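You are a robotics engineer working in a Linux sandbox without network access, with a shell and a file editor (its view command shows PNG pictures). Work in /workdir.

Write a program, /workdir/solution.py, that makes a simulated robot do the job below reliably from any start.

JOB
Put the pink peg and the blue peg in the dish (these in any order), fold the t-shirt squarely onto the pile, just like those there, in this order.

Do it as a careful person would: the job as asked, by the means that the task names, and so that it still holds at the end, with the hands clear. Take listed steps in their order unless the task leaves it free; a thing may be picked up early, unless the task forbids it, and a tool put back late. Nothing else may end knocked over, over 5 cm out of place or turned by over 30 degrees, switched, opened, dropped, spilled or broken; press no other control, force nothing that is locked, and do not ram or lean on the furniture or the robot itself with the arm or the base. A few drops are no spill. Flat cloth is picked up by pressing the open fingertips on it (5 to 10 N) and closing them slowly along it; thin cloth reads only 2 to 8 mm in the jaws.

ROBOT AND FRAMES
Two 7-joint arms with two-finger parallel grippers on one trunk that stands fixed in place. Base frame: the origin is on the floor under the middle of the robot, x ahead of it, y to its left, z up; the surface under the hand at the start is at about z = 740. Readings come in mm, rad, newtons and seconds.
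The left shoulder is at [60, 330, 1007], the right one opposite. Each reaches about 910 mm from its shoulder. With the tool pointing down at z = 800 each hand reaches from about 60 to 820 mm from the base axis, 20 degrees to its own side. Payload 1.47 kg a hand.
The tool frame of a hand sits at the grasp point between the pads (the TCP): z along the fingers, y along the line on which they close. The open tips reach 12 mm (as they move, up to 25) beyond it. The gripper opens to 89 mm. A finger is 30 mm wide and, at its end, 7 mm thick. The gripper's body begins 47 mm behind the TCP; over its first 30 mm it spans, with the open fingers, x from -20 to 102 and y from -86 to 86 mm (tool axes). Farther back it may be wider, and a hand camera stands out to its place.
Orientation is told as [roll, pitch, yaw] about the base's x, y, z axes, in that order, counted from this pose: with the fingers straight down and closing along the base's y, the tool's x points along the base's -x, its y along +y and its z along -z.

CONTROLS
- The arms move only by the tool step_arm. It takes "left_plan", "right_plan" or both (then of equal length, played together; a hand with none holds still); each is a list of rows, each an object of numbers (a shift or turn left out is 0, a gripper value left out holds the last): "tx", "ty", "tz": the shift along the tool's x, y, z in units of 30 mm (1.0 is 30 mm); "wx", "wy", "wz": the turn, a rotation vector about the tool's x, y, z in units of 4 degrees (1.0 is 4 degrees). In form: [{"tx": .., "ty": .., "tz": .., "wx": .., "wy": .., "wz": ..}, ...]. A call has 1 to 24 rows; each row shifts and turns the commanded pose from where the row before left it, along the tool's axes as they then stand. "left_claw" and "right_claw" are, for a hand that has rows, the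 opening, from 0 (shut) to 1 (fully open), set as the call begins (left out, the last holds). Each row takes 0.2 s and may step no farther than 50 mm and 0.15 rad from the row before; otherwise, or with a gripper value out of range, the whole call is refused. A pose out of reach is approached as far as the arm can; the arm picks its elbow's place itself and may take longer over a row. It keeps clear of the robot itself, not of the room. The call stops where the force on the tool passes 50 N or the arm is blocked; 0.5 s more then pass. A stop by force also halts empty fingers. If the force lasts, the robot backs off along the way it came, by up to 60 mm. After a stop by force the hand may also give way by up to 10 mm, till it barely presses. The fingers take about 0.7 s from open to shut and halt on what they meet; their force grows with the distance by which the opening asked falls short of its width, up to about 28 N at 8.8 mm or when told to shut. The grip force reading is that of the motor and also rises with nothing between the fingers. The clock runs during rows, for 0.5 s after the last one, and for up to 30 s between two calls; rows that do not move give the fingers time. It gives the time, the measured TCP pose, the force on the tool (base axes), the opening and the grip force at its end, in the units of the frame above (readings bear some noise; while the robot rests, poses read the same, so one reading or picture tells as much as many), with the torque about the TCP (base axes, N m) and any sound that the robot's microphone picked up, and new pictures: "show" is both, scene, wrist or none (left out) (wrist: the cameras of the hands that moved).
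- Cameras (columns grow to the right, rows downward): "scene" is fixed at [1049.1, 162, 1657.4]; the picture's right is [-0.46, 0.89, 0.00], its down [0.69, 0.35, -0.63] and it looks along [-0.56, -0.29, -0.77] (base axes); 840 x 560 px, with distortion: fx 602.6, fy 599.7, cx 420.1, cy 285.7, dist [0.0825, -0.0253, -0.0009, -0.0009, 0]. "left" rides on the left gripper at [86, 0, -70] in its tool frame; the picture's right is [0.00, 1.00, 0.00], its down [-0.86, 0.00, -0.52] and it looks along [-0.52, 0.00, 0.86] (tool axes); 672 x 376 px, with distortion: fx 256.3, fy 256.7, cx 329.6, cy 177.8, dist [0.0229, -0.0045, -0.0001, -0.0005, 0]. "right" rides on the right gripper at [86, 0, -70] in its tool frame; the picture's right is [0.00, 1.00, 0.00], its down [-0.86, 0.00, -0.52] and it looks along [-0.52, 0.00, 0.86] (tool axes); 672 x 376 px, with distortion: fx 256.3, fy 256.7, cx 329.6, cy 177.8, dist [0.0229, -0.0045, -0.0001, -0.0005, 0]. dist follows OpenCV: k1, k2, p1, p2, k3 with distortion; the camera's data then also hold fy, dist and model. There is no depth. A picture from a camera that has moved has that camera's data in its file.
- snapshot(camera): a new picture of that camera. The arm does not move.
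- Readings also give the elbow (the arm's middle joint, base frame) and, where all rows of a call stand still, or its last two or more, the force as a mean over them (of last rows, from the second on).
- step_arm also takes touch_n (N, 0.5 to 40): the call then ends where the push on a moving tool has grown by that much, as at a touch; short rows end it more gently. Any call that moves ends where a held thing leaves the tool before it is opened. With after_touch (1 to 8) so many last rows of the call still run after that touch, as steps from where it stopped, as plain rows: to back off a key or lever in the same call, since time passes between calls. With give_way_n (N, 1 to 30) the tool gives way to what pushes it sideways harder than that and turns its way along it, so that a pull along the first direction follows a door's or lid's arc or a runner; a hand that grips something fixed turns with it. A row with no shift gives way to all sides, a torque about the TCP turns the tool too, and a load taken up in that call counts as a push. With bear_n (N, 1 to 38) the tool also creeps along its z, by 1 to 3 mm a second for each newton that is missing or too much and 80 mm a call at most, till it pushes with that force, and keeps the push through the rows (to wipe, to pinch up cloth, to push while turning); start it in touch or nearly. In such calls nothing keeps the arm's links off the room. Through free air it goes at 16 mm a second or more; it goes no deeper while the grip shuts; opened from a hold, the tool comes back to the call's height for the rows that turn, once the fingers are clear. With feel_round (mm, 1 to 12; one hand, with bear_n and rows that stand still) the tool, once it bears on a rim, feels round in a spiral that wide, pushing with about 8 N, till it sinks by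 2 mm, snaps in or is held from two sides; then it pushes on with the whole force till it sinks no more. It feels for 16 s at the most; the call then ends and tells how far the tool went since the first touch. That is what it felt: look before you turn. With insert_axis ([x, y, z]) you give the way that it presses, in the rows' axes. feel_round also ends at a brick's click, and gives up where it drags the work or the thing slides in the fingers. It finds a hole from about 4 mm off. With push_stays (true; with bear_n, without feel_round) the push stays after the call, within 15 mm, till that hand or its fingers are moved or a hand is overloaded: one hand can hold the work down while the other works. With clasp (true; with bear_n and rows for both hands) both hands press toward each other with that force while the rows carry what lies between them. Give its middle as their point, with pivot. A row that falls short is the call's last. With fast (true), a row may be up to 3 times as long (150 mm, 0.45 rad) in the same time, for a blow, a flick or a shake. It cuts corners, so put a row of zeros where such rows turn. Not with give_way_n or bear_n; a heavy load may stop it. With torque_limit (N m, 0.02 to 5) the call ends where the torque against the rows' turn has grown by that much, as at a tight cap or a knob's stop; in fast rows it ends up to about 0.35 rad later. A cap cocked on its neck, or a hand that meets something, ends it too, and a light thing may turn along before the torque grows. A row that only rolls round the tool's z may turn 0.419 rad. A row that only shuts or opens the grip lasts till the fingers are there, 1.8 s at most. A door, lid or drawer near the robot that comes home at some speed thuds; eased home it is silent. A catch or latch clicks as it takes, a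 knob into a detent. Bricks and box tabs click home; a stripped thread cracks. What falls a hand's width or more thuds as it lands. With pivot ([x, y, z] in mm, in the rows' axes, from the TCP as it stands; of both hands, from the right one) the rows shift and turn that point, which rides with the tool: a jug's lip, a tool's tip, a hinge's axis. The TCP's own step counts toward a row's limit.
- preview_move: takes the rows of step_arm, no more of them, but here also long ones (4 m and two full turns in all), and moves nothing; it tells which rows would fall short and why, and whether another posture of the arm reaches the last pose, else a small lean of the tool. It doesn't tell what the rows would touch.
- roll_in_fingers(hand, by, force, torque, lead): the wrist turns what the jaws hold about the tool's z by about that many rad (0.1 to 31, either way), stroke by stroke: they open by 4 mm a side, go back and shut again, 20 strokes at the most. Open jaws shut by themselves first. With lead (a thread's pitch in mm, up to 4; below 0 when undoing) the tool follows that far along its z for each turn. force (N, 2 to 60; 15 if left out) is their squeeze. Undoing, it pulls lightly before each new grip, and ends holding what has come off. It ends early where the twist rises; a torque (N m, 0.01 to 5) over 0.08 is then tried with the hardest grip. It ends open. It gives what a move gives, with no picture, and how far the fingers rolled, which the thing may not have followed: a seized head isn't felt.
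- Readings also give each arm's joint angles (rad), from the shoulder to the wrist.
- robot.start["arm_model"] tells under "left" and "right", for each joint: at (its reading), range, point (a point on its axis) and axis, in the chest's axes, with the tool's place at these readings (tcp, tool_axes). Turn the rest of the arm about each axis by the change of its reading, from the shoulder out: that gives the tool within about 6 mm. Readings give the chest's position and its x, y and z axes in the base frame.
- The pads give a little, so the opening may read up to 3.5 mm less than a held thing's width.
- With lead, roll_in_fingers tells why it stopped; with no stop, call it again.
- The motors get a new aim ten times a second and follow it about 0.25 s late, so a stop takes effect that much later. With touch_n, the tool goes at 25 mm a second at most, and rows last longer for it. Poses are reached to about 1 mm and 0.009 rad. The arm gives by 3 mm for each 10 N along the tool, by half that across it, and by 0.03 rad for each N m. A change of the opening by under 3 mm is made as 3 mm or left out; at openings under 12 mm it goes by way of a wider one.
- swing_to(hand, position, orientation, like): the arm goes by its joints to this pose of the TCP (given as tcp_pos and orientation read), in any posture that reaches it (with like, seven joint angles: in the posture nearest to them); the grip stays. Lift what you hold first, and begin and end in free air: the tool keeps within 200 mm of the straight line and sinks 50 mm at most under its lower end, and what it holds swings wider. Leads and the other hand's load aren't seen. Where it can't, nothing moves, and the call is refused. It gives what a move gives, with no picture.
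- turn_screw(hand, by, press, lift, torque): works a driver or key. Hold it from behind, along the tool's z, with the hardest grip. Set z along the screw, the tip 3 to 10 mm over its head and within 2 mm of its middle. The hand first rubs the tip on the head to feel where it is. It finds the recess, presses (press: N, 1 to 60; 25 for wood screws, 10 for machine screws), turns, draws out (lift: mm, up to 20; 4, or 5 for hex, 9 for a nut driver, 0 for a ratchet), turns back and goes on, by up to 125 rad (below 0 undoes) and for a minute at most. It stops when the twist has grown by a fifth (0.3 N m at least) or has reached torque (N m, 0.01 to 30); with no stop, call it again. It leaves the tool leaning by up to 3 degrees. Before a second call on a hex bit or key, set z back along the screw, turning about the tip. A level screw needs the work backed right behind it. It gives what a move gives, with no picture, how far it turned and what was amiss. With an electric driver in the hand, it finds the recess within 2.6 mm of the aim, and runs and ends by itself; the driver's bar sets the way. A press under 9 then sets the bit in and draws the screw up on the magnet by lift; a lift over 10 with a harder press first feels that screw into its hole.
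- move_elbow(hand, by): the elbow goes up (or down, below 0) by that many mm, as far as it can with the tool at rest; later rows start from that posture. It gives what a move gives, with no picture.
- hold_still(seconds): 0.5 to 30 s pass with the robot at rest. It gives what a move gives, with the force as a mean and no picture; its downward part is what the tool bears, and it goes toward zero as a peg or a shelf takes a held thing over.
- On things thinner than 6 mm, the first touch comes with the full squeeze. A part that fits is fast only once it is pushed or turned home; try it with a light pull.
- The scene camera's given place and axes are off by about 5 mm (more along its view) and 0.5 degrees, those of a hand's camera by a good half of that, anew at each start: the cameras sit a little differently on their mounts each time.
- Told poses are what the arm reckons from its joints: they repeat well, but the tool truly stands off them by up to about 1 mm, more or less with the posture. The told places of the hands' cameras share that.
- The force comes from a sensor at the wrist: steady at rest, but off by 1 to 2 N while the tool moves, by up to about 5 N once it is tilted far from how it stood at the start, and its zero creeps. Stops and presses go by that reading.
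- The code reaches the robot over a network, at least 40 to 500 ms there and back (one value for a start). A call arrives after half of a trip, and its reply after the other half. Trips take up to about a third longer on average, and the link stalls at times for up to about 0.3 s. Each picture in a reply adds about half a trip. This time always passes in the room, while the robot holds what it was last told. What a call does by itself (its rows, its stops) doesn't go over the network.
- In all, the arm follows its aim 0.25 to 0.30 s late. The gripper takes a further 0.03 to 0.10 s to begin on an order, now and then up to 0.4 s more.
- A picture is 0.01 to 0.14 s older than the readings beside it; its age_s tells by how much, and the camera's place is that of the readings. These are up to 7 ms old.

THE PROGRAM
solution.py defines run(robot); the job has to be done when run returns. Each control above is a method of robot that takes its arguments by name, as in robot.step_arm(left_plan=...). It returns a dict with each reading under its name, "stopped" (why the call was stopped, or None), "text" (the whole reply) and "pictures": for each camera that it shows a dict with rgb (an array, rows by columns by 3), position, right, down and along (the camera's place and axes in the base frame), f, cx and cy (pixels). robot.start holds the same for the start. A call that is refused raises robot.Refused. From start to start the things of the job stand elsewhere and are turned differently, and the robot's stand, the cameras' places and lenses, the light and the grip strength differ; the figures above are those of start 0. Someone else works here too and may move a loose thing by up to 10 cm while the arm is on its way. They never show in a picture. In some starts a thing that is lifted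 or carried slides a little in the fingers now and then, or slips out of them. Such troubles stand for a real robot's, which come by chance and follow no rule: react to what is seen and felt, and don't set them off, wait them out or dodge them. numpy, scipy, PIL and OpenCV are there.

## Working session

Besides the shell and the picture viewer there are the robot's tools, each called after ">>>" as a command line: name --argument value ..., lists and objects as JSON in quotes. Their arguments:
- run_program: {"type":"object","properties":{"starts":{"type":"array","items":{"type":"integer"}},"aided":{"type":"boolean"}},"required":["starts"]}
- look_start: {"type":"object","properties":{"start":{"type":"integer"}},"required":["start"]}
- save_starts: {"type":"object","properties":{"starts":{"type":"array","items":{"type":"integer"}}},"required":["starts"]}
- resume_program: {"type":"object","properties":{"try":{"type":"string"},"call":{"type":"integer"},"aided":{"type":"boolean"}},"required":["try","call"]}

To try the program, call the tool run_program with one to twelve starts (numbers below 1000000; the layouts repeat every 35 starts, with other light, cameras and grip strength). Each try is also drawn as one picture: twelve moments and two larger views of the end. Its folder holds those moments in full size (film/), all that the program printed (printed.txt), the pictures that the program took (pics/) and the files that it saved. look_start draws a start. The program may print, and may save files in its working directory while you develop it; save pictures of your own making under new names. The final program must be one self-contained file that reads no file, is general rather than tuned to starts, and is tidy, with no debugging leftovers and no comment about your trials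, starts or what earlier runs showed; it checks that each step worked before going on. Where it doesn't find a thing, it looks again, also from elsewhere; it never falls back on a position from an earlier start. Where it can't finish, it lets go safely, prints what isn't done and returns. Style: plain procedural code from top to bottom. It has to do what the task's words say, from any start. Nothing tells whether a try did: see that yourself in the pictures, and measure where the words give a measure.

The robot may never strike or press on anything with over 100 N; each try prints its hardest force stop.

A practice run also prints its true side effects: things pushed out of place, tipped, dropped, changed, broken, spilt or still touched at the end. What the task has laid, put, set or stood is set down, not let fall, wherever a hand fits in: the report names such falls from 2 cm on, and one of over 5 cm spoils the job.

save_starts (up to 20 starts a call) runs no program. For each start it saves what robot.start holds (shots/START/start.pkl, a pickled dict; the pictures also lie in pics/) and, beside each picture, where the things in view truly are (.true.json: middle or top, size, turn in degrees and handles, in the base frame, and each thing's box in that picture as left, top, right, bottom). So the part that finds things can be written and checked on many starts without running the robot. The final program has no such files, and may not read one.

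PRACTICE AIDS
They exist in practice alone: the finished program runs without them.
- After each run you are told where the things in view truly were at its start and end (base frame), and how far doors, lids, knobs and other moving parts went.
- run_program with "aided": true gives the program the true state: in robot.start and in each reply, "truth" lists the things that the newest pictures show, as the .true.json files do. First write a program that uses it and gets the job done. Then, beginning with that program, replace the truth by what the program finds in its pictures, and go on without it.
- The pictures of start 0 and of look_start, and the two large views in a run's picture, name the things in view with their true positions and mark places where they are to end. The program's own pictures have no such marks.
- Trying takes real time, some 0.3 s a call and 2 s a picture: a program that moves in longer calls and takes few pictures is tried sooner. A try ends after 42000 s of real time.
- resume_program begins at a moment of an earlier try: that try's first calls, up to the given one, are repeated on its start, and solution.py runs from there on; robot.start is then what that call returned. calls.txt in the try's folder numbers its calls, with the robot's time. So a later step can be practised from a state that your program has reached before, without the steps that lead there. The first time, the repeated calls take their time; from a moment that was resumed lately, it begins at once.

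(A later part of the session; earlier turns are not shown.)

View /workdir/viz/a.jpg

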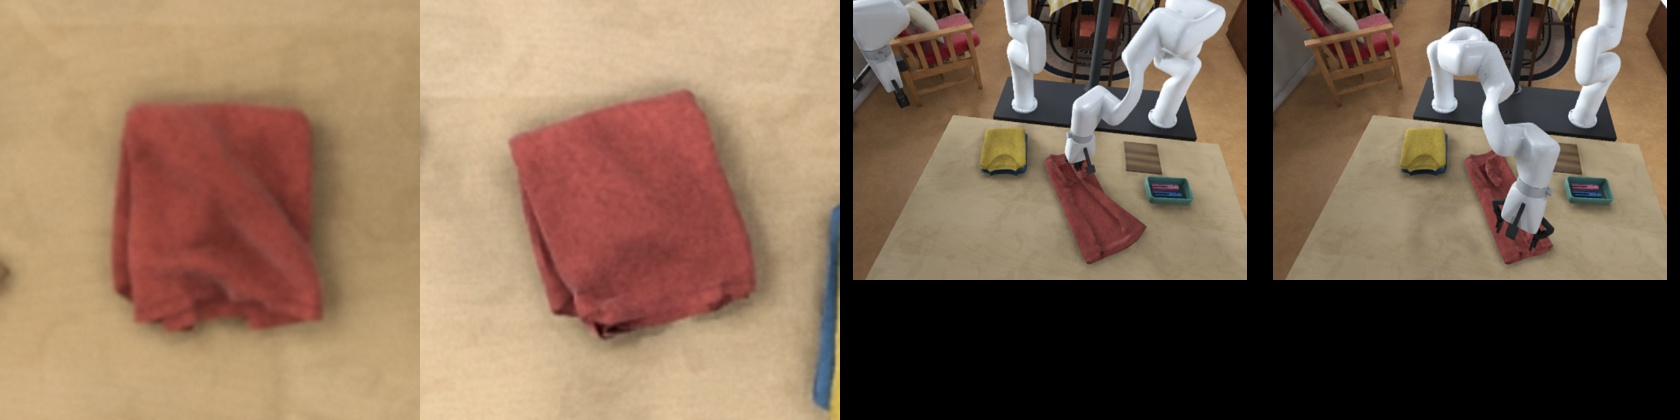

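```bash
cd /workdir && ls && ls dev src && cat final.sh mk.sh && wc -l src/*.py solution.py
```

```text
__pycache__
build.sh
dev
final.sh
log.txt
mk.sh
pics
runs
shots
solution.py
src
start0
viz
dev:
__pycache__
bulge2.py
cmp.py
col.py
collar.py
corner.py
cornerv.py
crop.py
ed.py
endset.py
endv.py
fake.py
flapv.py
forces.py
frames.py
geo.py
hang.py
heapv.py
hemstat.py
lib0.py
lib1.py
meas.py
mont.py
pic.py
pk.py
replay.py
sheet.py
sidev.py
stages.py
stick.py
t1.py
tk.sh
tm.py
tuckseq.py
widen.py

src:
a_motion.py
b_see.py
c_pegs.py
d_cloth.py
e_shirt.py
y_hook.py
z_dry.py
z_exp8.py
z_pegtest.py
z_tuck.py
#!/bin/bash
cd /workdir; python - <<'PY'
import re
s='\n\n'.join(''.join(l for l in open('src/'+f) if not l.rstrip().endswith('#dev')).strip('\n')+'\n' for f in ('a_motion.py','b_see.py','c_pegs.py','d_cloth.py','e_shirt.py'))
s=re.sub(r'\n{4,}','\n\n\n',s)
open('solution.py','w').write(s)
PY
python -m py_compile solution.py && wc -l solution.py
#!/bin/bash
cd /workdir; ./build.sh src/a_motion.py src/b_see.py src/c_pegs.py src/d_cloth.py src/e_shirt.py ${1:-src/y_hook.py}
   276 src/a_motion.py
   140 src/b_see.py
   101 src/c_pegs.py
   192 src/d_cloth.py
   438 src/e_shirt.py
     2 src/y_hook.py
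    36 src/z_dry.py
    88 src/z_exp8.py
     2 src/z_pegtest.py
     9 src/z_tuck.py
  1096 solution.py
  2380 total
```

```bash
cd /workdir && cat src/a_motion.py src/d_cloth.py
```

```text
"""Puts both pegs in the dish, then spreads the t-shirt, folds it and lays it on the pile.

Lengths are in mm and angles in degrees, in the base frame. A pose is the vector
[x, y, z, heading, lean_x, lean_y]: the TCP, the direction in which the hand's camera
stands out, and how far the fingers lean away from straight down.
"""
import os, time, pickle  #dev
import cv2
import numpy as np
from scipy import stats
from scipy.spatial.transform import Rotation

BOTH = ("left", "right")
OTHER = {"left": "right", "right": "left"}
OUTWARD = {"left": 1, "right": -1}
UPRIGHT = {"left": 0.0, "right": 0.0}
SHOULDER = {"left": np.array([60.0, 330.0, 1007.0]), "right": np.array([60.0, -330.0, 1007.0])}
UPPER_ARM, FOREARM, WRIST_REACH = 297.7, 351.2, 624.0
TOOL_DOWN = np.diag([-1.0, 1.0, -1.0])
FULL_OPENING = 89.0

TABLE = 740.0
CLEAR = TABLE + 165                     # a hand passes over everything on the table at this height
NEAR_LIMIT = 265.0                      # no cloth is laid nearer to the robot
CELL, CORNER, MAP_SIZE = 2.0, np.array([150.0, -1000.0]), (450, 1100)  # the grid of the table's maps

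PILE_LENGTH, PILE_WIDTH, PILE_TOP = 229.0, 189.0, TABLE + 42
BODY_HALF = 160.0                       # half the width of the spread shirt's body
INSET = 9.0                             # how far inside its tip a sleeve is pinched
CREASE, HEM_CREASE = 89.0, 70.0         # the side creases' distance from the middle line
FOLD_AT = 237.0                         # the cross fold's distance from the collar
GRIP_HALF, TOE = 46.0, 11.0             # half the hands' distance on the packet, and their lean toward each other
TOE_IN = 6.0                            # their further lean, which keeps the hanging flaps shut

PEG_GRIPS = [(35, 3), (35, 3), (26, 5), (26, 8), (35, 3)]  # opening and push; narrow ones fit beside the other peg
PACKET_GRIPS = [(44, 3.6), (52, 3.6), (52, 0.8)]           # opening, and the least thickness to be held

now = {}                                # the robot, its latest readings, and where the dish and the pegs were seen


def note(*a):  #dev
    with open("log.txt", "a") as f: print(*[np.round(x, 1).tolist() if isinstance(x, (np.ndarray, float)) else x for x in a], file=f)  #dev
def start_no(): return int(os.getcwd().split("start")[-1].split("_")[0])  #dev
def V(): return start_no() // 35 % 2  #dev
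def W(): return start_no() // 70 % 2  #dev
def true(name): return now["truth"].get(name, {})  #dev
# ---------------------------------------------------------------- geometry

def wrap(angle):
    return (angle + 180) % 360 - 180


def bearing(v):
    return float(np.degrees(np.arctan2(v[1], v[0])))


def unit(angle):
    return np.array([np.cos(np.radians(angle)), np.sin(np.radians(angle))])


def length(v):
    return float(np.linalg.norm(v))


def corner_angle(a, b, opposite):
    """A triangle's angle between its sides a and b, in rad."""
    return np.arccos((a ** 2 + b ** 2 - opposite ** 2) / (2 * a * b))


def tilt(lean):
    return Rotation.from_rotvec([lean[1], -lean[0], 0], degrees=True).as_matrix()


def tool_axes(heading, lean):
    return tilt(lean) @ Rotation.from_euler("z", heading - 180, degrees=True).as_matrix() @ TOOL_DOWN


def raised(pose, by):
    return pose + [0, 0, by, 0, 0, 0]


# ---------------------------------------------------------------- moving

def call(name, **arguments):
    """Calls one of the robot's controls and keeps its readings. A refusal counts as a stop."""
    t0 = time.time()  #dev
    try:
        reply = getattr(now["robot"], name)(**arguments)
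    except now["robot"].Refused as refusal:
        note("REFUSED", name, arguments.get("hand"), arguments.get("position"), str(refusal)[:200])  #dev
        return {"stopped": str(refusal)}
    if "left_tcp_pos" in reply:
        now["reading"] = reply
    now["n"] += 1  #dev
    for t in reply.get("truth") or []: now["truth"][t["name"]] = t  #dev
    r = now["reading"]  #dev
    note("#%d %s t=%.1f real=%.0f" % (now["n"], name[:4], r["t"], time.time() - t0), *[f"{h[0]} {np.round(pose_of(h)).astype(int).tolist()} F{r[h + '_wrist_force']} w{r[h + '_gripper_width']}" for h in SHOULDER if h + "_plan" in arguments], (reply.get("stopped") or "")[:100], "PIC" if reply.get("pictures") else "")  #dev
    return reply


def force_on(hand):
    return np.array(now["reading"][hand + "_wrist_force"], float)


def opening_of(hand):
    return now["reading"][hand + "_gripper_width"]


def pose_of(hand):
    """The measured pose, its heading unwound as the last joint stands."""
    reading = now["reading"]
    place = np.array(reading[hand + "_tcp_pos"], float)
    axes = Rotation.from_euler("xyz", reading[hand + "_orientation"]).as_matrix() @ TOOL_DOWN
    slant = np.degrees(np.arccos(np.clip(-axes[2, 2], -1, 1)))
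    lean = slant * unit(bearing(axes[:, 2]))
    heading = bearing((tilt(lean).T @ axes)[:, 0])
    wound = bearing(place - SHOULDER[hand]) + OUTWARD[hand] * np.degrees(reading[hand + "_joint angles"][6])
    return np.array([*place, wound + wrap(heading - wound), *lean])


def make_pose(hand, place, heading, lean):
    """A pose with that heading, or the nearest one that doesn't wind the last joint past its stop."""
    arm = bearing(np.asarray(place) - SHOULDER[hand])
    return np.array([*place, np.clip(heading, arm - 170, arm + 170), *lean], float)


def wrist_of(hand, pose):
    """The wrist's distance out from the shoulder and its height over it."""
    fingers = tilt(pose[4:]) @ [0, 0, -1]
    flange = pose[:3] - 247 * fingers - SHOULDER[hand]
    aside = flange - (flange @ fingers) * fingers
    wrist = flange - 76 * aside / length(aside)
    return length(wrist[:2]), wrist[2]


def overreach(hand, pose):
    """How far the wrist would be beyond the arm's reach (below 0: within it)."""
    return np.hypot(*wrist_of(hand, pose)) - WRIST_REACH


def cramp(hand, pose):
    """How much too close the wrist would come to the shoulder's axis (below 0: far enough)."""
    out, up = wrist_of(hand, pose)
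    return 165 + 0.3 * max(0.0, up) - out


def higher(hand, pose, by):
    """The pose raised, and leaning farther out where the arm would not reach it otherwise."""
    pose = raised(pose, by)
    while overreach(hand, pose) > 5 and length(pose[4:]) < 75:
        pose[4:] += 2 * unit(bearing(pose[:3] - SHOULDER[hand]))
    return pose


def plain_posture(hand, pose):
    """Joint angles for the pose with the elbow straight above the arm's line."""
    out, up = wrist_of(hand, pose)
    span = min(np.hypot(out, up), UPPER_ARM + FOREARM - 1)
    arm = bearing(pose[:3] - SHOULDER[hand])
    shoulder = np.arctan2(out, up) - 0.177 - corner_angle(UPPER_ARM, span, FOREARM)
    elbow = 3.542 - corner_angle(UPPER_ARM, FOREARM, span)
    wrist = np.pi - shoulder - elbow - np.radians(pose[4:] @ unit(arm))
    side = OUTWARD[hand]
    return [float(q) for q in (-side * np.radians(arm), shoulder, 0, elbow, 0, wrist, side * np.radians(pose[3] - arm))]


def tip_reach(opening):
    """How far the fingertips stand out beyond the TCP."""
    return float(np.interp(opening, [0, 18, 31, 45, 67, 89], [24.2, 25.1, 24.9, 23.6, 19.5, 12]))


def tips_at(hand, xy, z, heading, opening=0.0, level=False, toe=0.0):
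    """The most upright pose with the fingertips at xy, z.

    `level` keeps both tips equally high; `toe` leans the fingers away from the camera's side.
    """
    away = bearing(np.asarray(xy) - SHOULDER[hand][:2])
    if level:
        away = heading if abs(wrap(heading - away)) < 90 else heading + 180

    def leaning(slant):
        lean = slant * unit(away) - toe * unit(heading)
        place = np.array([*xy, z]) - tool_axes(heading, lean)[:, 2] * tip_reach(opening)
        return make_pose(hand, place + [0, 0, 10 * np.sin(np.radians(length(lean)))], heading, lean)

    if cramp(hand, leaning(0)) > 0:
        fault, slants = cramp, np.arange(0, -36, -2.5)
    else:
        fault, slants = overreach, np.arange(0, 56 if z < TABLE + 150 else 76, 2.5)
    return min(map(leaning, slants), key=lambda pose: max(0.0, fault(hand, pose)))


def jaw_heading(hand, xy, closing, near=None):
    """Of the two headings that close the jaws along `closing`, the one nearer to `near` or to the arm's line."""
    if near is None:
        near = bearing(np.asarray(xy) - SHOULDER[hand][:2])
    return near + wrap(2 * (closing + 90 - near)) / 2


def move(paths, step=45.0, opening=None, **options):
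    """Takes the hands through their poses together, in rows of at most `step`. True if they arrive."""
    paths = {hand: np.atleast_2d(path) for hand, path in paths.items()}
    stations = {hand: [pose_of(hand)] for hand in paths}
    for hand in paths:
        if force_on(hand)[2] > 2.5:
            stations[hand][0][2] -= 0.3 * force_on(hand)[2]  # rows begin at the aim, which lies below a pressing hand
    for goals in zip(*paths.values()):
        legs = [goal - stations[hand][-1] for hand, goal in zip(paths, goals)]
        count = max(max(length(leg[:3]) / step, (abs(leg[3]) + length(leg[4:])) / 7.8) for leg in legs)
        count = max(1, int(np.ceil(count)))
        for hand, leg in zip(paths, legs):
            begin = stations[hand][-1]
            stations[hand] += [begin + leg * k / count for k in range(1, count + 1)]
    rows = {hand: [] for hand in paths}
    for hand, poses in stations.items():
        for a, b in zip(poses, poses[1:]):
            axes = tool_axes(a[3], a[4:])
            turn = Rotation.from_matrix(axes.T @ tool_axes(b[3], b[4:])).as_rotvec(degrees=True)
            values = [*(axes.T @ (b[:3] - a[:3]) / 30), *(turn / 4)]
            rows[hand].append(dict(zip(("tx", "ty", "tz", "wx", "wy", "wz"), map(float, values))))
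    if opening is not None:
        options.update({hand + "_claw": min(1.0, opening / FULL_OPENING) for hand in paths})
    for first in range(0, len(rows[hand]), 24):
        reply = call("step_arm", **{hand + "_plan": rows[hand][first:first + 24] for hand in paths}, **options)
        if reply["stopped"]:
            return False
    for h in paths:  #dev
        if length(pose_of(h)[:3] - paths[h][-1][:3]) > 8: note("   SHORT", h, paths[h][-1], pose_of(h), now["reading"][h + "_joint angles"])  #dev
    return all(length(pose_of(hand)[:3] - paths[hand][-1][:3]) < 15 for hand in paths)


def set_jaws(hands, opening):
    call("step_arm", **{hand + "_plan": [{"tx": 0.0}] for hand in hands},
         **{hand + "_claw": opening / FULL_OPENING for hand in hands})


def lift(hands, by):
    move({hand: higher(hand, pose_of(hand), by) for hand in hands})


def feel_down(hand, lowest, force=3.0):
    """Lowers the hand till it touches, at most to the pose `lowest`."""
    move({hand: lowest}, step=5, touch_n=force)


def swing(hand, goal):
    """Takes an empty hand clear of the table and on to the pose, the arm ending in its plain posture.

    A hand that is hemmed in first draws back in a straight line toward its own side.
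    """
    if length(pose_of(hand) - goal) < 8:
        return True
    if pose_of(hand)[2] < CLEAR - 30:
        lift([hand], CLEAR - pose_of(hand)[2])
    orientation = Rotation.from_matrix(tool_axes(goal[3], goal[4:]) @ TOOL_DOWN).as_euler("xyz")
    for _ in range(4):
        if pose_of(hand)[2] >= CLEAR - 30 and not call(
                "swing_to", hand=hand, position=goal[:3].tolist(), orientation=orientation.tolist(),
                like=plain_posture(hand, goal))["stopped"]:
            return length(pose_of(hand)[:3] - goal[:3]) < 15
        back = np.array([450, 250 * OUTWARD[hand], CLEAR + 150]) - pose_of(hand)[:3]
        move({hand: pose_of(hand) + [*(back * min(1, 100 / length(back))), 0, 0, 0]})
    return False


def approach(hand, pose):
    """Brings an empty hand to stand above the pose."""
    return swing(hand, higher(hand, pose, max(0.0, CLEAR - pose[2])))


def park(hand):
    """Takes a hand out to its own side, away from the other hand and its camera's view."""
    side = OUTWARD[hand]
    swing(hand, make_pose(hand, [400, 680 * side, 1020], 45 * side, [0, 0]))


# ---------------------------------------------------------------- handling cloth

def tips_of(hand):
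    pose = pose_of(hand)
    return pose[:3] + tool_axes(pose[3], pose[4:])[:, 2] * tip_reach(opening_of(hand))


def holds_cloth(hands, least=0.8):
    return all(opening_of(hand) > least for hand in hands)


def pinch_pose(hand, xy, heading, opening, toe):
    """The pose for a pinch, turned from the heading where that spares the hand much leaning."""
    poses = {turn: tips_at(hand, xy, TABLE, heading + turn, opening, True, toe) for turn in range(-40, 41, 10)}
    strain = lambda pose: max(length(pose[4:]) - 20, 0) + max(overreach(hand, pose), 0)
    return poses[min(poses, key=lambda turn: abs(turn) / 2 + strain(poses[turn]))]


def pinch(grips, opening=44.0, thick=15.0, toes=UPRIGHT):
    """Pinches the cloth; grips gives each hand's place and heading. True if every hand holds some."""
    lowest = {hand: pinch_pose(hand, xy, heading, opening, toes[hand]) for hand, (xy, heading) in grips.items()}
    for hand in BOTH:
        if hand not in grips:
            park(hand)
    if not all(approach(hand, lowest[hand]) for hand in sorted(grips, key=lambda hand: -pose_of(hand)[2])):
        return False
    move({hand: [higher(hand, pose, thick + 45), higher(hand, pose, thick)] for hand, pose in lowest.items()},
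         step=35, opening=opening)
    if now["reading"]["stopped"]:
        return False
    for hand, pose in lowest.items():
        feel_down(hand, raised(pose, -6))
    lift(grips, -2)
    set_jaws(grips, 0)
    return holds_cloth(grips)


def carry(routes, headings=None, toes=UPRIGHT, **options):
    """Takes the fingertips through the points (x, y, z) of each hand's route."""
    headings = headings or {hand: pose_of(hand)[3] for hand in routes}
    return move({hand: [tips_at(hand, point[:2], point[2], headings[hand], toe=toes[hand]) for point in route]
                 for hand, route in routes.items()}, **options)


def let_go(hands, onward=(0, 0), opening=34.0):
    """Opens, strokes the pinched edge flat along `onward` and rises."""
    set_jaws(hands, opening)
    stroke = np.array([*onward, 3, 0, 0, 0])
    move({hand: [higher(hand, pose_of(hand) + share * stroke, by) for share, by in ((1, 0), (1.3, 40), (1.3, 115))]
          for hand in hands}, step=40)


def gable(hand, goal, rest):
    """The route that turns a pinched edge over and lays it at the goal, `rest` above the table."""
    begin = tips_of(hand)[:2]
    peak = 0.4 * length(goal - begin)
    return np.array([[*(begin + share * (goal - begin)), TABLE + rest + height * peak]
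                     for share, height in ((0.1, 0.4), (0.4, 0.95), (0.6, 0.95), (0.88, 0.42), (1, 0))])


# ---------------------------------------------------------------- measuring the shirt

def place_in(frame, along, across):
    """A frame is an origin and an angle; `along` runs from the collar toward the hem, `across` to the left."""
    return frame[0] + along * unit(frame[1]) + across * unit(frame[1] + 90)


def seen_from(frame, points):
    return (np.asarray(points) - frame[0]) @ np.array([unit(frame[1]), unit(frame[1] + 90)]).T


def side_routes(frame, stations):
    """Routes for both hands from stations (along, half their distance, height)."""
    return {hand: [[*place_in(frame, along, side * half), z] for along, half, z in stations]
            for hand, side in OUTWARD.items()}


def side_headings(frame):
    return {hand: frame[1] + 90 * side for hand, side in OUTWARD.items()}


def spans(points, axis, stations):
    """The outline's least and greatest coordinate on `axis` at each station of the other axis."""
    bands = [points[np.abs(points[:, 1 - axis] - station) < 3, axis] for station in stations]
    return np.array([(band.min(), band.max()) if len(band) else (0, 0) for band in bands])


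def side_edge(frame, outline, side, stations):
    """How far out the outline reaches on that side (1 left, -1 right) at each station along the frame."""
    return side * spans(seen_from(frame, outline), 1, stations)[:, max(side, 0)]


def ends_of(frame, outline):
    """Where the outline begins along the frame, and where the middle part of its other end lies."""
    points = seen_from(frame, outline)
    return points[:, 0].min(), np.median(spans(points, 0, np.linspace(-70, 70, 9))[:, 1])


def shifted(frame, stations, offsets):
    """The frame moved onto the line that best fits the sideways offsets at these stations."""
    slope, offset = stats.theilslopes(offsets, stations, method="joint")[:2]
    return place_in(frame, 0, offset), frame[1] + np.degrees(np.arctan(slope))


def centred(frame, outline, first, last):
    """The frame moved onto the outline's middle line between two stations along it."""
    stations = np.linspace(first, last, 15)
    for _ in range(2):
        frame = shifted(frame, stations, spans(seen_from(frame, outline), 1, stations).mean(axis=1))
    return frame


def outermost(outline, direction):
    return outline[np.argmax(outline @ unit(direction))]


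def far_corners(outline):
    """The two points of the outline that lie farthest apart, the left one first."""
    hull = cv2.convexHull(outline.astype(np.float32))[:, 0]
    gaps = np.linalg.norm(hull[:, None] - hull, axis=2)
    ends = hull[list(np.unravel_index(gaps.argmax(), gaps.shape))].astype(float)
    return ends[np.argsort(-ends @ unit(110))]


def corner_grip(hand, outline, corner, inset):
    """The place just inside a corner of the outline, and a heading as nearly along the corner as the arm allows."""
    near = outline[np.linalg.norm(outline - corner, axis=1) < 35]
    pointing = bearing(corner - near.mean(axis=0))
    xy = corner - inset * unit(pointing)
    arm = bearing(xy - SHOULDER[hand][:2])
    turn = wrap(pointing - arm - 40) + 40
    if reach_to(hand, xy) > 725 and abs(turn) < 90:
        freedom = np.interp(reach_to(hand, xy), [725, 770], [60, 25])
        turn = np.clip(turn, -freedom, freedom)
    return xy, arm + turn


def see_shirt(shot, z=TABLE + 5):
    for patch in patches(shot, "red", z, 15000):
        if not patch["cut"]:
            return patch
    return None


def find_shirt(hint):
    """The shirt's outline, or None."""
    shirt = search(see_shirt, hint)
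    dump(now["tag"], hint)  #dev
    return None if shirt is None else shirt["outline"]


def gap_to(box, points):
    """The distance of points from a box-shaped thing (below 0 inside it)."""
    beyond = np.abs(seen_from((box["middle"], box["axis"]), points)) - [box["long"] / 2, box["short"] / 2]
    return np.linalg.norm(np.maximum(beyond, 0), axis=-1) + np.minimum(beyond.max(axis=-1), 0)


def choose_frame(pile, dish, room, grips):
    """Where work has most room between the other things while both hands reach it.

    `room` lists points (along, across, clearance) and `grips` points (along, across, reach) of the left half.
    """
    room = np.array([(along, side * across, need) for side in (1, -1) for along, across, need in room])
    origins = np.array([(x, y) for x in range(400, 600, 10) for y in range(-400, 700, 10)], float)
    beyond_pile = (origins[:, 1] - pile["middle"][1]) * (dish["middle"][1] - pile["middle"][1]) <= 0
    mat = np.mean(list(now["mat"].values()) or [dish["middle"]], axis=0)
    excess = lambda values: (np.maximum(values, 0) ** 2).sum(axis=1)
    choices = []
    for angle in range(-25, 26, 5):
        axes = np.array([unit(angle), unit(angle + 90)])
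        spots = origins[:, None] + room[:, :2] @ axes
        cost = 1e7 * beyond_pile + 0.1 * angle ** 2 + 0.001 * origins[:, 1] ** 2 + 0.01 * (origins[:, 0] - 450) ** 2
        cost += excess(room[:, 2] + 15 - gap_to(pile, spots)) + excess(room[:, 2] - gap_to(dish, spots))
        cost += 0.02 * excess(80 - np.linalg.norm(spots - mat, axis=2)) + excess(NEAR_LIMIT - spots[..., 0])
        for hand, side in OUTWARD.items():
            spots = origins[:, None] + (np.array(grips)[:, :2] * [1, side]) @ axes
            reach = np.linalg.norm(spots - SHOULDER[hand][:2], axis=2)
            cost += 0.3 * (excess(reach - np.array(grips)[:, 2]) + excess(200 - reach))
        choices.append((cost.min(), origins[cost.argmin()], angle))
    note("FRAME", *min(choices, key=lambda choice: choice[0]))  #dev
    return min(choices, key=lambda choice: choice[0])[1:]


def choose_frames(pile, dish):
    """The places for laying the shirt down by its sleeves and by its hem."""
    body = [(along, across, 22) for along in range(-100, 151, 50) for across in (30, 95, 160)]
    hands = [(along, 240, 25) for along in (-135, -95, -55)] + [(150, 160, 45)]
    ends = [(-215, 60, 20), (-185, 150, 20), (-95, 235, 40), (-35, 195, 25),
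            (225, 30, 22), (225, 95, 22), (215, 160, 50)]
    return (choose_frame(pile, dish, body + hands, [(150, 140, 725), (290, 230, 790), (-100, 230, 725)]),
            choose_frame(pile, dish, body + ends, [(205, 150, 735), (220, 60, 760), (-240, 140, 760)]))
```

```bash
cd /workdir && cat src/e_shirt.py
```

```text
# ---------------------------------------------------------------- spreading the shirt

def reach_to(hand, xy):
    return length(np.asarray(xy)[:2] - SHOULDER[hand][:2])


def draw_sleeve_over(outline, sleeve, dish):
    """Draws the left sleeve out of the heap, to where the left hand reaches it. Gives the shirt's new place."""
    hand = "left" if reach_to("left", sleeve) < 660 else "right"
    xy, pointing = corner_grip(hand, outline, sleeve, INSET)
    goal = np.array([570, min(max(-30, xy[1] + 230), dish["outline"][:, 1].min() - 110)])
    if pinch({hand: (xy, pointing)}, 36):
        carry({hand: [[*(xy + [0, 30]), TABLE + 100], [max(xy[0], 620), (xy[1] + goal[1]) / 2, TABLE + 110],
                      [*(goal + [10, -60]), TABLE + 50], [*goal, TABLE + 8]]})
    let_go([hand], (0, 15), opening=40)
    return goal - [-40, 160]


def draw_taut(frame, half):
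    """Moves the hands apart till the cloth pulls at them. Gives half their distance then."""
    across = np.append(unit(frame[1] + 90), 0)
    tension = lambda: (force_on("right") - force_on("left")) @ across / 2
    slack = tension()
    while holds_cloth(BOTH) and half < 270 and tension() < slack + 1.0:
        stride = 15 if tension() < slack + 0.35 and half < 210 else 7
        move({hand: pose_of(hand) + [*(side * stride * across), 0, 0, 0] for hand, side in OUTWARD.items()})
        half += stride
    note("HALF", half)  #dev
    return half - 6


def spread_by_sleeves(frame, outline):
    """Hangs the shirt from its sleeves and lays it down toward the robot, so that its hem lies open."""
    grips = {hand: corner_grip(hand, outline, sleeve, inset)
             for hand, sleeve, inset in zip(BOTH, far_corners(outline), (INSET, INSET + 4))}
    if pinch(grips, 36):
        frame = place_in(frame, 0, -10), frame[1]
        left, right = (tips_of(hand)[:2] for hand in BOTH)
        half, middle = min(length(left - right) / 2, 185), (left + right) / 2
        legs = [side_routes((middle, bearing(left - right) - 90), [(0, half, TABLE + 170)]),
                side_routes(((middle + place_in(frame, 150, 0)) / 2, frame[1]), [(0, half, TABLE + 400)]),
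                side_routes(frame, [(150, 185, TABLE + 410)])]
        carry({hand: [leg[hand][0] for leg in legs] for hand in BOTH}, side_headings(frame))
        half = draw_taut(frame, 185)
        laying = [(along, half, TABLE + height) for along, height in ((290, 370), (240, 290), (-25, 80), (-100, 12))]
        carry(side_routes(frame, laying), side_headings(frame))
    let_go(BOTH, opening=40)


def see_hem(frame, outline):
    """A frame at the middle of the hem if that lies open at the far end, else None."""
    for turn in (0, 25, -25):
        left, right = (outermost(outline, frame[1] + turn + 45 * side) for side in (1, -1))
        hem = (left + right) / 2, bearing(left - right) - 90
        points = seen_from(hem, outline)
        edge = spans(points, 0, np.linspace(-130, 130, 14))[:, 1]
        widths = np.ptp(spans(points, 1, [-30, -60, -90]), axis=1)
        note("HEM", hem[0], hem[1], length(left - right), np.ptp(edge), widths)  #dev
        if (270 < length(left - right) < 350 and np.ptp(edge) < 30 and (np.abs(widths - 315) < 40).all()
                and points[:, 0].min() < -245):
            return hem
    return None


def spread_by_hem(frame, outline, hem):
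    """Hangs the shirt from its hem and lays it down away from the robot."""
    half = np.ptp(spans(seen_from(hem, outline), 1, [-20])) / 2 - 20
    edges = spans(seen_from(hem, outline), 0, [half, -half])[:, 1]
    grips, headings = {}, side_headings(frame)
    for (hand, side), edge in zip(OUTWARD.items(), edges):
        nearest = place_in(frame, -240, side * half) - SHOULDER[hand][:2]
        if side * (headings[hand] - bearing(nearest)) > 175:
            headings[hand] -= 180 * side
        grips[hand] = place_in(hem, edge - 10, side * half), headings[hand] + hem[1] - frame[1]
    if pinch(grips, 40):
        body = -np.median(spans(seen_from(hem, outline), 0, np.linspace(-70, 70, 9))[:, 0])
        legs = lambda frame, stations: side_routes(frame, [(along, half + 2, TABLE + up) for along, up in stations])
        if body > 340:
            carry(legs(hem, [(-110, 150), (-300, 360), (-380, 450)]))
        else:
            carry(legs(hem, [(-110, 150), (40 - body, body - 35), (10 - body, body), (30 - body, 450)]))
        carry(legs(frame, [(-240, 450), (-228, 405), (140, 45), (200, 10)]), headings)
    let_go(BOTH, 20 * unit(frame[1]))


def flat_frame(frame, outline):
    """The shirt's own frame if it lies spread out, its origin midway between collar and hem; else None."""
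    frame = see_hem(frame, outline)
    if frame is None:
        return None
    frame = centred(frame, outline, -220, -25)
    collar, hem = ends_of(frame, outline)
    widths = np.ptp(spans(seen_from(frame, outline), 1, np.linspace(hem - 220, hem - 25, 8)), axis=1)
    note("FLAT", frame[0], frame[1], hem - collar, widths)  #dev
    if hem - collar < 395 or np.abs(widths - 320).max() > 25:
        return None
    return place_in(frame, (collar + hem) / 2, 0), frame[1]


def collar_frame(frame, outline):
    """The frame turned onto the collar's middle, or None unless both tips of the collar stand out from the outline."""
    points = seen_from(frame, outline)
    halves = [points[np.abs(points[:, 1] - 50 * side) < 35] for side in (1, -1)]
    tips = np.array([half[half[:, 0] < half[:, 0].min() + 2].mean(axis=0) for half in halves])
    middle = tips.mean(axis=0)
    note("NECK", *tips, spans(points, 0, middle[1:])[0, 0])  #dev
    if not 70 < np.ptp(tips[:, 1]) < 120 or spans(points, 0, middle[1:])[0, 0] < tips[:, 0].max() + 3:
        return None
    return shifted(frame, [middle[0], -middle[0]], [0.7 * middle[1], 0])


def spread_shirt(pile, dish):
    """Gives the frame and the outline of the shirt once it lies flat, or None."""
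    by_sleeves, by_hem = choose_frames(pile, dish)
    frame, hint = by_hem, (700, pile["middle"][1] - 80)
    now["tag"] = "heap"  #dev
    for attempt in range(7):
        outline = find_shirt(hint)
        if outline is None:
            return None
        flat, hem = flat_frame(frame, outline), see_hem(frame, outline)
        if flat is not None and (collar_frame(flat, outline) or attempt >= 4):
            return collar_frame(flat, outline) or flat, outline
        if hem is not None:
            frame, hint = by_hem, by_hem[0]
            spread_by_hem(frame, outline, hem)
            now["tag"] = "flat"  #dev
        elif reach_to("left", far_corners(outline)[0]) > 720 or length(np.subtract(*far_corners(outline))) < 290:
            hint = draw_sleeve_over(outline, far_corners(outline)[0], dish)
            now["tag"] = "drag"  #dev
        else:
            frame, hint = by_sleeves, by_sleeves[0]
            spread_by_sleeves(frame, outline)
            now["tag"] = "F"  #dev
    return None


# ---------------------------------------------------------------- folding

def crease_seen(hand, frame, side):
    """How far out the hand's camera sees the crease beside the chest, or None."""
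    cloth = patches(picture(hand), "red", TABLE + 8, 5000)
    dump("held", frame[0])  #dev
    if not cloth:
        return None
    edge = side_edge(frame, np.vstack([part["outline"] for part in cloth]), side, np.arange(-160, -30, 10))
    edge = edge[(edge > 65) & (edge < 135)]
    note("HELD", side, edge.astype(int))  #dev
    return np.median(edge) if len(edge) > 4 else None


def fold_in(frame, side, grip, goal, opening, rest, crease=None):
    """Pinches the shirt's side at `grip` (along, across) and turns it over onto `goal`.

    With `crease`, the hand looks just before it lands and draws on till the crease lies that far out.
    """
    grip, goal = (place_in(frame, along, side * across) for along, across in (grip, goal))
    inward = -side * unit(frame[1] + 90)
    hand = min(BOTH, key=lambda hand: max(reach_to(hand, grip), reach_to(hand, goal) - 70, 690) - side * OUTWARD[hand])
    done = pinch({hand: (grip, frame[1])}, opening, thick=25)
    if done:
        route = gable(hand, goal, rest)
        if crease:
            carry({hand: route[:-1]}, step=35)
            route, seen = route[-1:], crease_seen(hand, frame, side)
            if seen is not None:
                route[0, :2] += np.clip(2 * (seen - 5 - crease), -10, 45) * inward
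        carry({hand: route}, step=35)
        done = holds_cloth([hand])
    let_go([hand], 8 * inward, 30)
    return done


def side_grip(frame, outline, side, alongs, inset, things):
    """The outermost place (along, across) inside that side's edge where the fingers are clear of the things."""
    edge = np.convolve(side_edge(frame, outline, side, alongs), np.ones(5) / 5, "valid")
    places = [(along, out - inset - extra) for along, out in zip(alongs[2:], edge) for extra in range(0, 60, 4)]
    room = lambda place: min(gap_to(thing, place_in(frame, place[0], side * place[1])) for thing in things)
    return np.array(max(places, key=lambda place: place[1] + 3 * min(0, room(place) - 45)))


def fold_side(frame, outline, side, things):
    """Folds a side onto the back, the sleeve and then the hem's corner. Gives the new frame and outline, or None."""
    collar, hem = ends_of(frame, outline)
    by_sleeve, by_hem = np.arange(collar + 80, collar + 165, 4), np.arange(hem - 90, hem - 8, 4)
    stations, misses = np.linspace(-30, 180, 15), 0
    for _ in range(5):
        inset, opening = (8, 24) if misses == 0 else (12, 34)
        if side_edge(frame, outline, side, by_sleeve).max() > 125:
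            grip = side_grip(frame, outline, side, by_sleeve, inset, things)
            goal = grip[0], 2 * (CREASE + 5 - 3 * side) - grip[1] + opening / 2
            done = fold_in(frame, side, grip, goal, opening, 20, CREASE)
            now["tag"] = "side" + "rl"[side > 0] + "2"  #dev
        elif side_edge(frame, outline, side, by_hem).max() > 112:
            grip = side_grip(frame, outline, side, by_hem, inset - 3, things)
            at_corner = grip[0] < hem - 30 or grip[1] > 122
            goal = hem - 18, 2 * HEM_CREASE - (BODY_HALF - 25 if at_corner else grip[1]) + opening / 2
            done = fold_in(frame, side, grip, goal, opening, 11)
            now["tag"] = "side" + "rl"[side > 0] + "3"  #dev
        else:
            return frame, outline
        misses = 0 if done else misses + 1
        before, outline = outline, find_shirt(frame[0])
        if outline is None:
            break
        moved = side_edge(frame, outline, -side, stations) - side_edge(frame, before, -side, stations)
        frame = shifted(frame, stations, -side * moved)
        note("SIDE", side, now["tag"][-1], done, grip, frame[0], frame[1], *[side_edge(frame, outline, s, np.linspace(-180, 180, 7)).astype(int) for s in (1, -1)], true("red t-shirt").get("top_z"))  #dev
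    return None


def turn_hem_over(frame, outline, inset):
    """Turns the hem's half of the strip over toward the collar, its middle onto the chest's middle line."""
    collar, hem = ends_of(frame, outline)
    right, left = np.median(spans(seen_from(frame, outline), 1, [hem - 15, hem - 25, hem - 35]), axis=0)
    half = np.clip((left - right) / 2 - 22, 58, 65)
    places = [(left + right) / 2 + side * half for side in (1, -1)]
    edges = spans(seen_from(frame, outline), 0, places)[:, 1] - inset
    note("STRIP", frame[0], frame[1], collar, hem, left, right, edges)  #dev
    if pinch({hand: (place_in(frame, edge, across), frame[1] + 90 * OUTWARD[hand])
              for hand, edge, across in zip(BOTH, edges, places)}, thick=25):
        carry({hand: gable(hand, place_in(frame, 2 * (collar + FOLD_AT) - edge, OUTWARD[hand] * half), 15)
               for hand, edge in zip(BOTH, edges)}, step=35)
    let_go(BOTH, -20 * unit(frame[1]))


def fold_in_half(frame, outline):
    """Folds the strip into a packet. Gives its frame and outline, or None."""
    for inset in (10, 18, 26):
        collar = ends_of(frame, outline)[0]
        frame = centred(frame, outline, collar + 50, collar + FOLD_AT)
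        turn_hem_over(frame, outline, inset)
        now["tag"] = "fold"  #dev
        outline = find_shirt(place_in(frame, -80, 0))
        if outline is None:
            return None
        if np.ptp(ends_of(frame, outline)) < 270:
            return frame, outline
    return None


# ---------------------------------------------------------------- onto the pile

def find_pile(hint):
    pile = search(see_pile, hint)
    return pile and (see_pile(look(pile["middle"], 400)) or pile)


def pile_frame(hint):
    """The pile's frame, or None; `along` runs away from the robot, toward the collars."""
    pile = find_pile(hint)
    return pile and (pile["middle"], wrap(2 * pile["axis"]) / 2)


def laying_routes(frame, size, half=GRIP_HALF):
    """Routes that lower a hanging packet onto the frame's far end and lay it down toward the robot."""
    return side_routes(frame, [(along - size / 2, half, PILE_TOP + height) for along, height in
                               ((size + 25, 245), (size + 25, 200), (size - 29, 165), (74, 50), (24, 20))])


def left_laying_poses(frame):
    """The left hand's poses along its laying route."""
    return [tips_at("left", point[:2], point[2], frame[1] + 90) for point in laying_routes(frame, 216)["left"]]


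def shortfall(frame):
    """How far to the left of the frame the packet would have to lie for the left hand to lay it there."""
    for aside in range(0, 200, 5):
        if all(overreach("left", pose) <= 0 for pose in left_laying_poses((place_in(frame, 0, aside), frame[1]))):
            break
    return aside


def push(hand, begin, end, z, heading, slant, opening):
    """Comes down at `begin` and pushes on to `end` with the fingertips at the height z, slanted that way."""
    way = unit(bearing(end - begin))
    fingers = tool_axes(heading, slant * way)[:, 2] * tip_reach(opening)
    first, last = (make_pose(hand, [*xy, z] - fingers, heading, slant * way) for xy in (begin, end))
    park(OTHER[hand])
    if approach(hand, first) and move({hand: raised(first, 35)}, opening=opening):
        move({hand: [first, last]}, step=8, touch_n=15)
        move({hand: [pose_of(hand) + [*(-back * way), up, 0, 0, 0] for back, up in ((30, 4), (45, 130))]}, step=30)


def slide_pile(frame, by):
    """Slides the pile that far to the left along the table, with both fingertips against its lowest shirt."""
    side = -np.sign(by)
    touch = side * (PILE_WIDTH / 2 + 10)
    push("right", place_in(frame, 0, touch + 35 * side), place_in(frame, 0, touch + by), TABLE + 10,
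         frame[1] + 90 * side, 20, FULL_OPENING)


def lay_on_pile(frame, outline, goal, opening, least):
    """Lifts the packet by its fold and lays it at the goal toward the robot, its collar up.

    False, with the packet left on the table, unless both jaws hold at least `least` mm of it.
    The more the left hand has to lean to reach the goal, the farther out and the more slanted it grips.
    """
    near, far = ends_of(frame, outline)
    frame = centred(frame, outline, near + 45, far - 35)
    slant = max(length(pose[4:]) for pose in left_laying_poses(goal))
    aside, toe = np.interp(slant, [35, 65], [0, 6]), np.interp(slant, [30, 50], [TOE, 20])
    frame, goal = ((place_in(each, 0, aside), each[1]) for each in (frame, goal))
    half, points = GRIP_HALF + aside, seen_from(frame, outline)
    edges = spans(points, 0, [half, -half])[:, 1]
    size = edges.mean() - points[:, 0].min()
    note("PACKET", frame[0], frame[1], size, np.ptp(spans(points, 1, np.linspace(near + 40, far - 15, 5)), axis=1), "PILE", *goal, true("folded yellow t-shirt").get("centre"), true("folded yellow t-shirt").get("yaw"), "slant", slant)  #dev
    grips = {hand: (place_in(frame, edge + 10 - opening / 2, side * half), frame[1] + 90 * side)
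             for (hand, side), edge in zip(OUTWARD.items(), edges)}
    held = pinch(grips, opening, thick=45, toes={"left": toe, "right": TOE}) and holds_cloth(BOTH, least)
    toes = {"left": toe + TOE_IN, "right": TOE + TOE_IN}
    lifting = [(edges.mean() - back, half, TABLE + up) for back, up in ((12, 15), (30, 70), (60, 160), (100, 302))]
    if held:
        carry(side_routes(frame, lifting[1:2]), toes=toes, step=35)
        held = holds_cloth(BOTH)
        carry(side_routes(frame, lifting[2:] if held else lifting[:1]), toes=toes, step=35)
    if held:
        laying = laying_routes(goal, size, half)
        carry({hand: route[:1] for hand, route in laying.items()}, side_headings(goal), toes, step=30)
        cv2.imwrite("y_hang.png", call("snapshot", camera="scene")["pictures"]["scene"]["rgb"][..., ::-1])  #dev
        carry({hand: route[1:] for hand, route in laying.items()}, side_headings(goal), toes, step=30)
    let_go(BOTH, -20 * unit(goal[1]) * held, 44)
    return held


def see_packet(frame):
    """The shirt as it lies on the pile, or None."""
    packet = see_shirt(look(frame[0], 400), PILE_TOP + 10)  #dev
    dump("pile", frame[0])  #dev
    if packet: points = seen_from(frame, packet["outline"]); note("END", points.min(axis=0), points.max(axis=0), *spans(points, 1, np.linspace(-80, 60, 8)).T.astype(int), true("red t-shirt").get("top_z"), true("folded yellow t-shirt").get("centre"), true("folded yellow t-shirt").get("yaw"))  #dev
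    return packet  #dev
    return see_shirt(look(frame[0], 400), PILE_TOP + 10)


def worst_bulge(frame, outline):
    """What stands out most from the lines between fold and shoulders: how far, its side, its place on that line."""
    points, bulges = seen_from(frame, outline), []
    for side in (1, -1):
        alongs = points[side * points[:, 1] > 30, 0]
        stations = np.linspace(alongs.min() + 15, alongs.max() - 26, 40)
        edge = side_edge(frame, outline, side, stations)
        line = np.linspace(np.median(edge[:5]), edge[-1], len(edge))
        peak = edge - line > (edge - line).max() - 3
        bulges.append(((edge - line).max(), side, place_in(frame, stations[peak].mean(), side * line[peak].mean())))
    note("BULGE", *bulges[0], *bulges[1])  #dev
    return max(bulges, key=lambda bulge: bulge[0])


def tidy_packet(frame):
    """Tucks in what sticks out at the packet's sides, each place once. True if it then lies squarely on the pile."""
    tucked = []
    while True:
        packet = see_packet(frame)
        if packet is None:
            return False
        points = seen_from(frame, packet["outline"])
        misfit = np.abs(np.array([-points.min(axis=0), points.max(axis=0)]) - [PILE_LENGTH / 2, PILE_WIDTH / 2]).max()
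        if misfit > 45:
            return False
        bulge, side, place = worst_bulge(frame, packet["outline"])
        if bulge < 13 or len(tucked) == 4 or any(length(place - earlier) < 20 for earlier in tucked):
            return bulge < 15 and misfit < 25
        tucked.append(place)
        out = side * unit(frame[1] + 90)
        hand = nearer_hand(place + 130 * out)
        push(hand, place + (bulge + 35) * out, place - 10 * out, PILE_TOP + 6, frame[1], 30, 0)


def slide_back(frame, home):
    """True once the pile, with the packet on it, stands at `home` again."""
    for slides_left in (3, 2, 1, 0):
        astray = seen_from(frame, home[0])[1]
        if astray > -20 or not slides_left:
            return astray > -40
        slide_pile(frame, astray)
        packet = see_packet((place_in(frame, 0, astray), frame[1]))
        if packet is None:
            return False
        frame = packet["middle"], frame[1]


def put_on_pile(frame, outline, hint):
    """Gives None when done, else the step that failed. A pile out of the left hand's reach is slid nearer and back."""
    home = goal = pile_frame(hint)
    for _ in range(2):
        if goal and shortfall(goal) > 15:
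            room = seen_from(goal, outline)[:, 1].min() - PILE_WIDTH / 2 - 30
            by = np.clip(room, shortfall(goal) + 10, shortfall(goal) + 60)
            slide_pile(goal, by)
            goal = pile_frame(place_in(goal, 0, by))
    if goal is None:
        return "finding the pile"
    for opening, least in PACKET_GRIPS:
        if outline is None or lay_on_pile(frame, outline, goal, opening, least):
            break
        outline = find_shirt(place_in(frame, -80, 0))
    neat, back = tidy_packet(goal), slide_back(goal, home)
    if not neat:
        return "laying it squarely on the pile"
    return None if back else "sliding the pile back to its place"


def fold_shirt_onto_pile():
    """Gives None when done, else the step that failed."""
    dish, pile = search(see_dish, now["dish"]), find_pile((480, -400))
    if pile is None or dish is None:
        return "finding the pile and the dish"
    shirt = spread_shirt(pile, dish)
    if shirt is None:
        return "spreading it"
    for side in (-1, 1):
        shirt = fold_side(*shirt, side, (pile, dish))
        if shirt is None:
            return "folding its sides in"
    shirt = fold_in_half(*shirt)
    if shirt is None:
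        return "folding it in half"
    return put_on_pile(*shirt, pile["middle"])


def put_pegs_in_dish():
    """Gives the colours of the pegs that are not in the dish. The first is checked again once the second is in."""
    asides = {"pink": 13.5, "blue": -13.5}
    done = {colour: put_peg_in_dish(colour, asides[colour]) for colour in ("pink", "blue", "pink")}
    return [colour for colour in done if not done[colour]]


def run(robot):
    now.update(robot=robot, reading=robot.start, dish=np.array([480.0, 400.0]), mat={})
    now.update(n=0, truth={t["name"]: t for t in robot.start.get("truth") or []})  #dev
    if dev_hook(robot): return  #dev
    for colour in put_pegs_in_dish():
        print(f"Not done: the {colour} peg is not in the dish.")
    failed = fold_shirt_onto_pile()
    if failed:
        print(f"Not done with the t-shirt: {failed} failed.")
    for hand in BOTH:
        park(hand)
```

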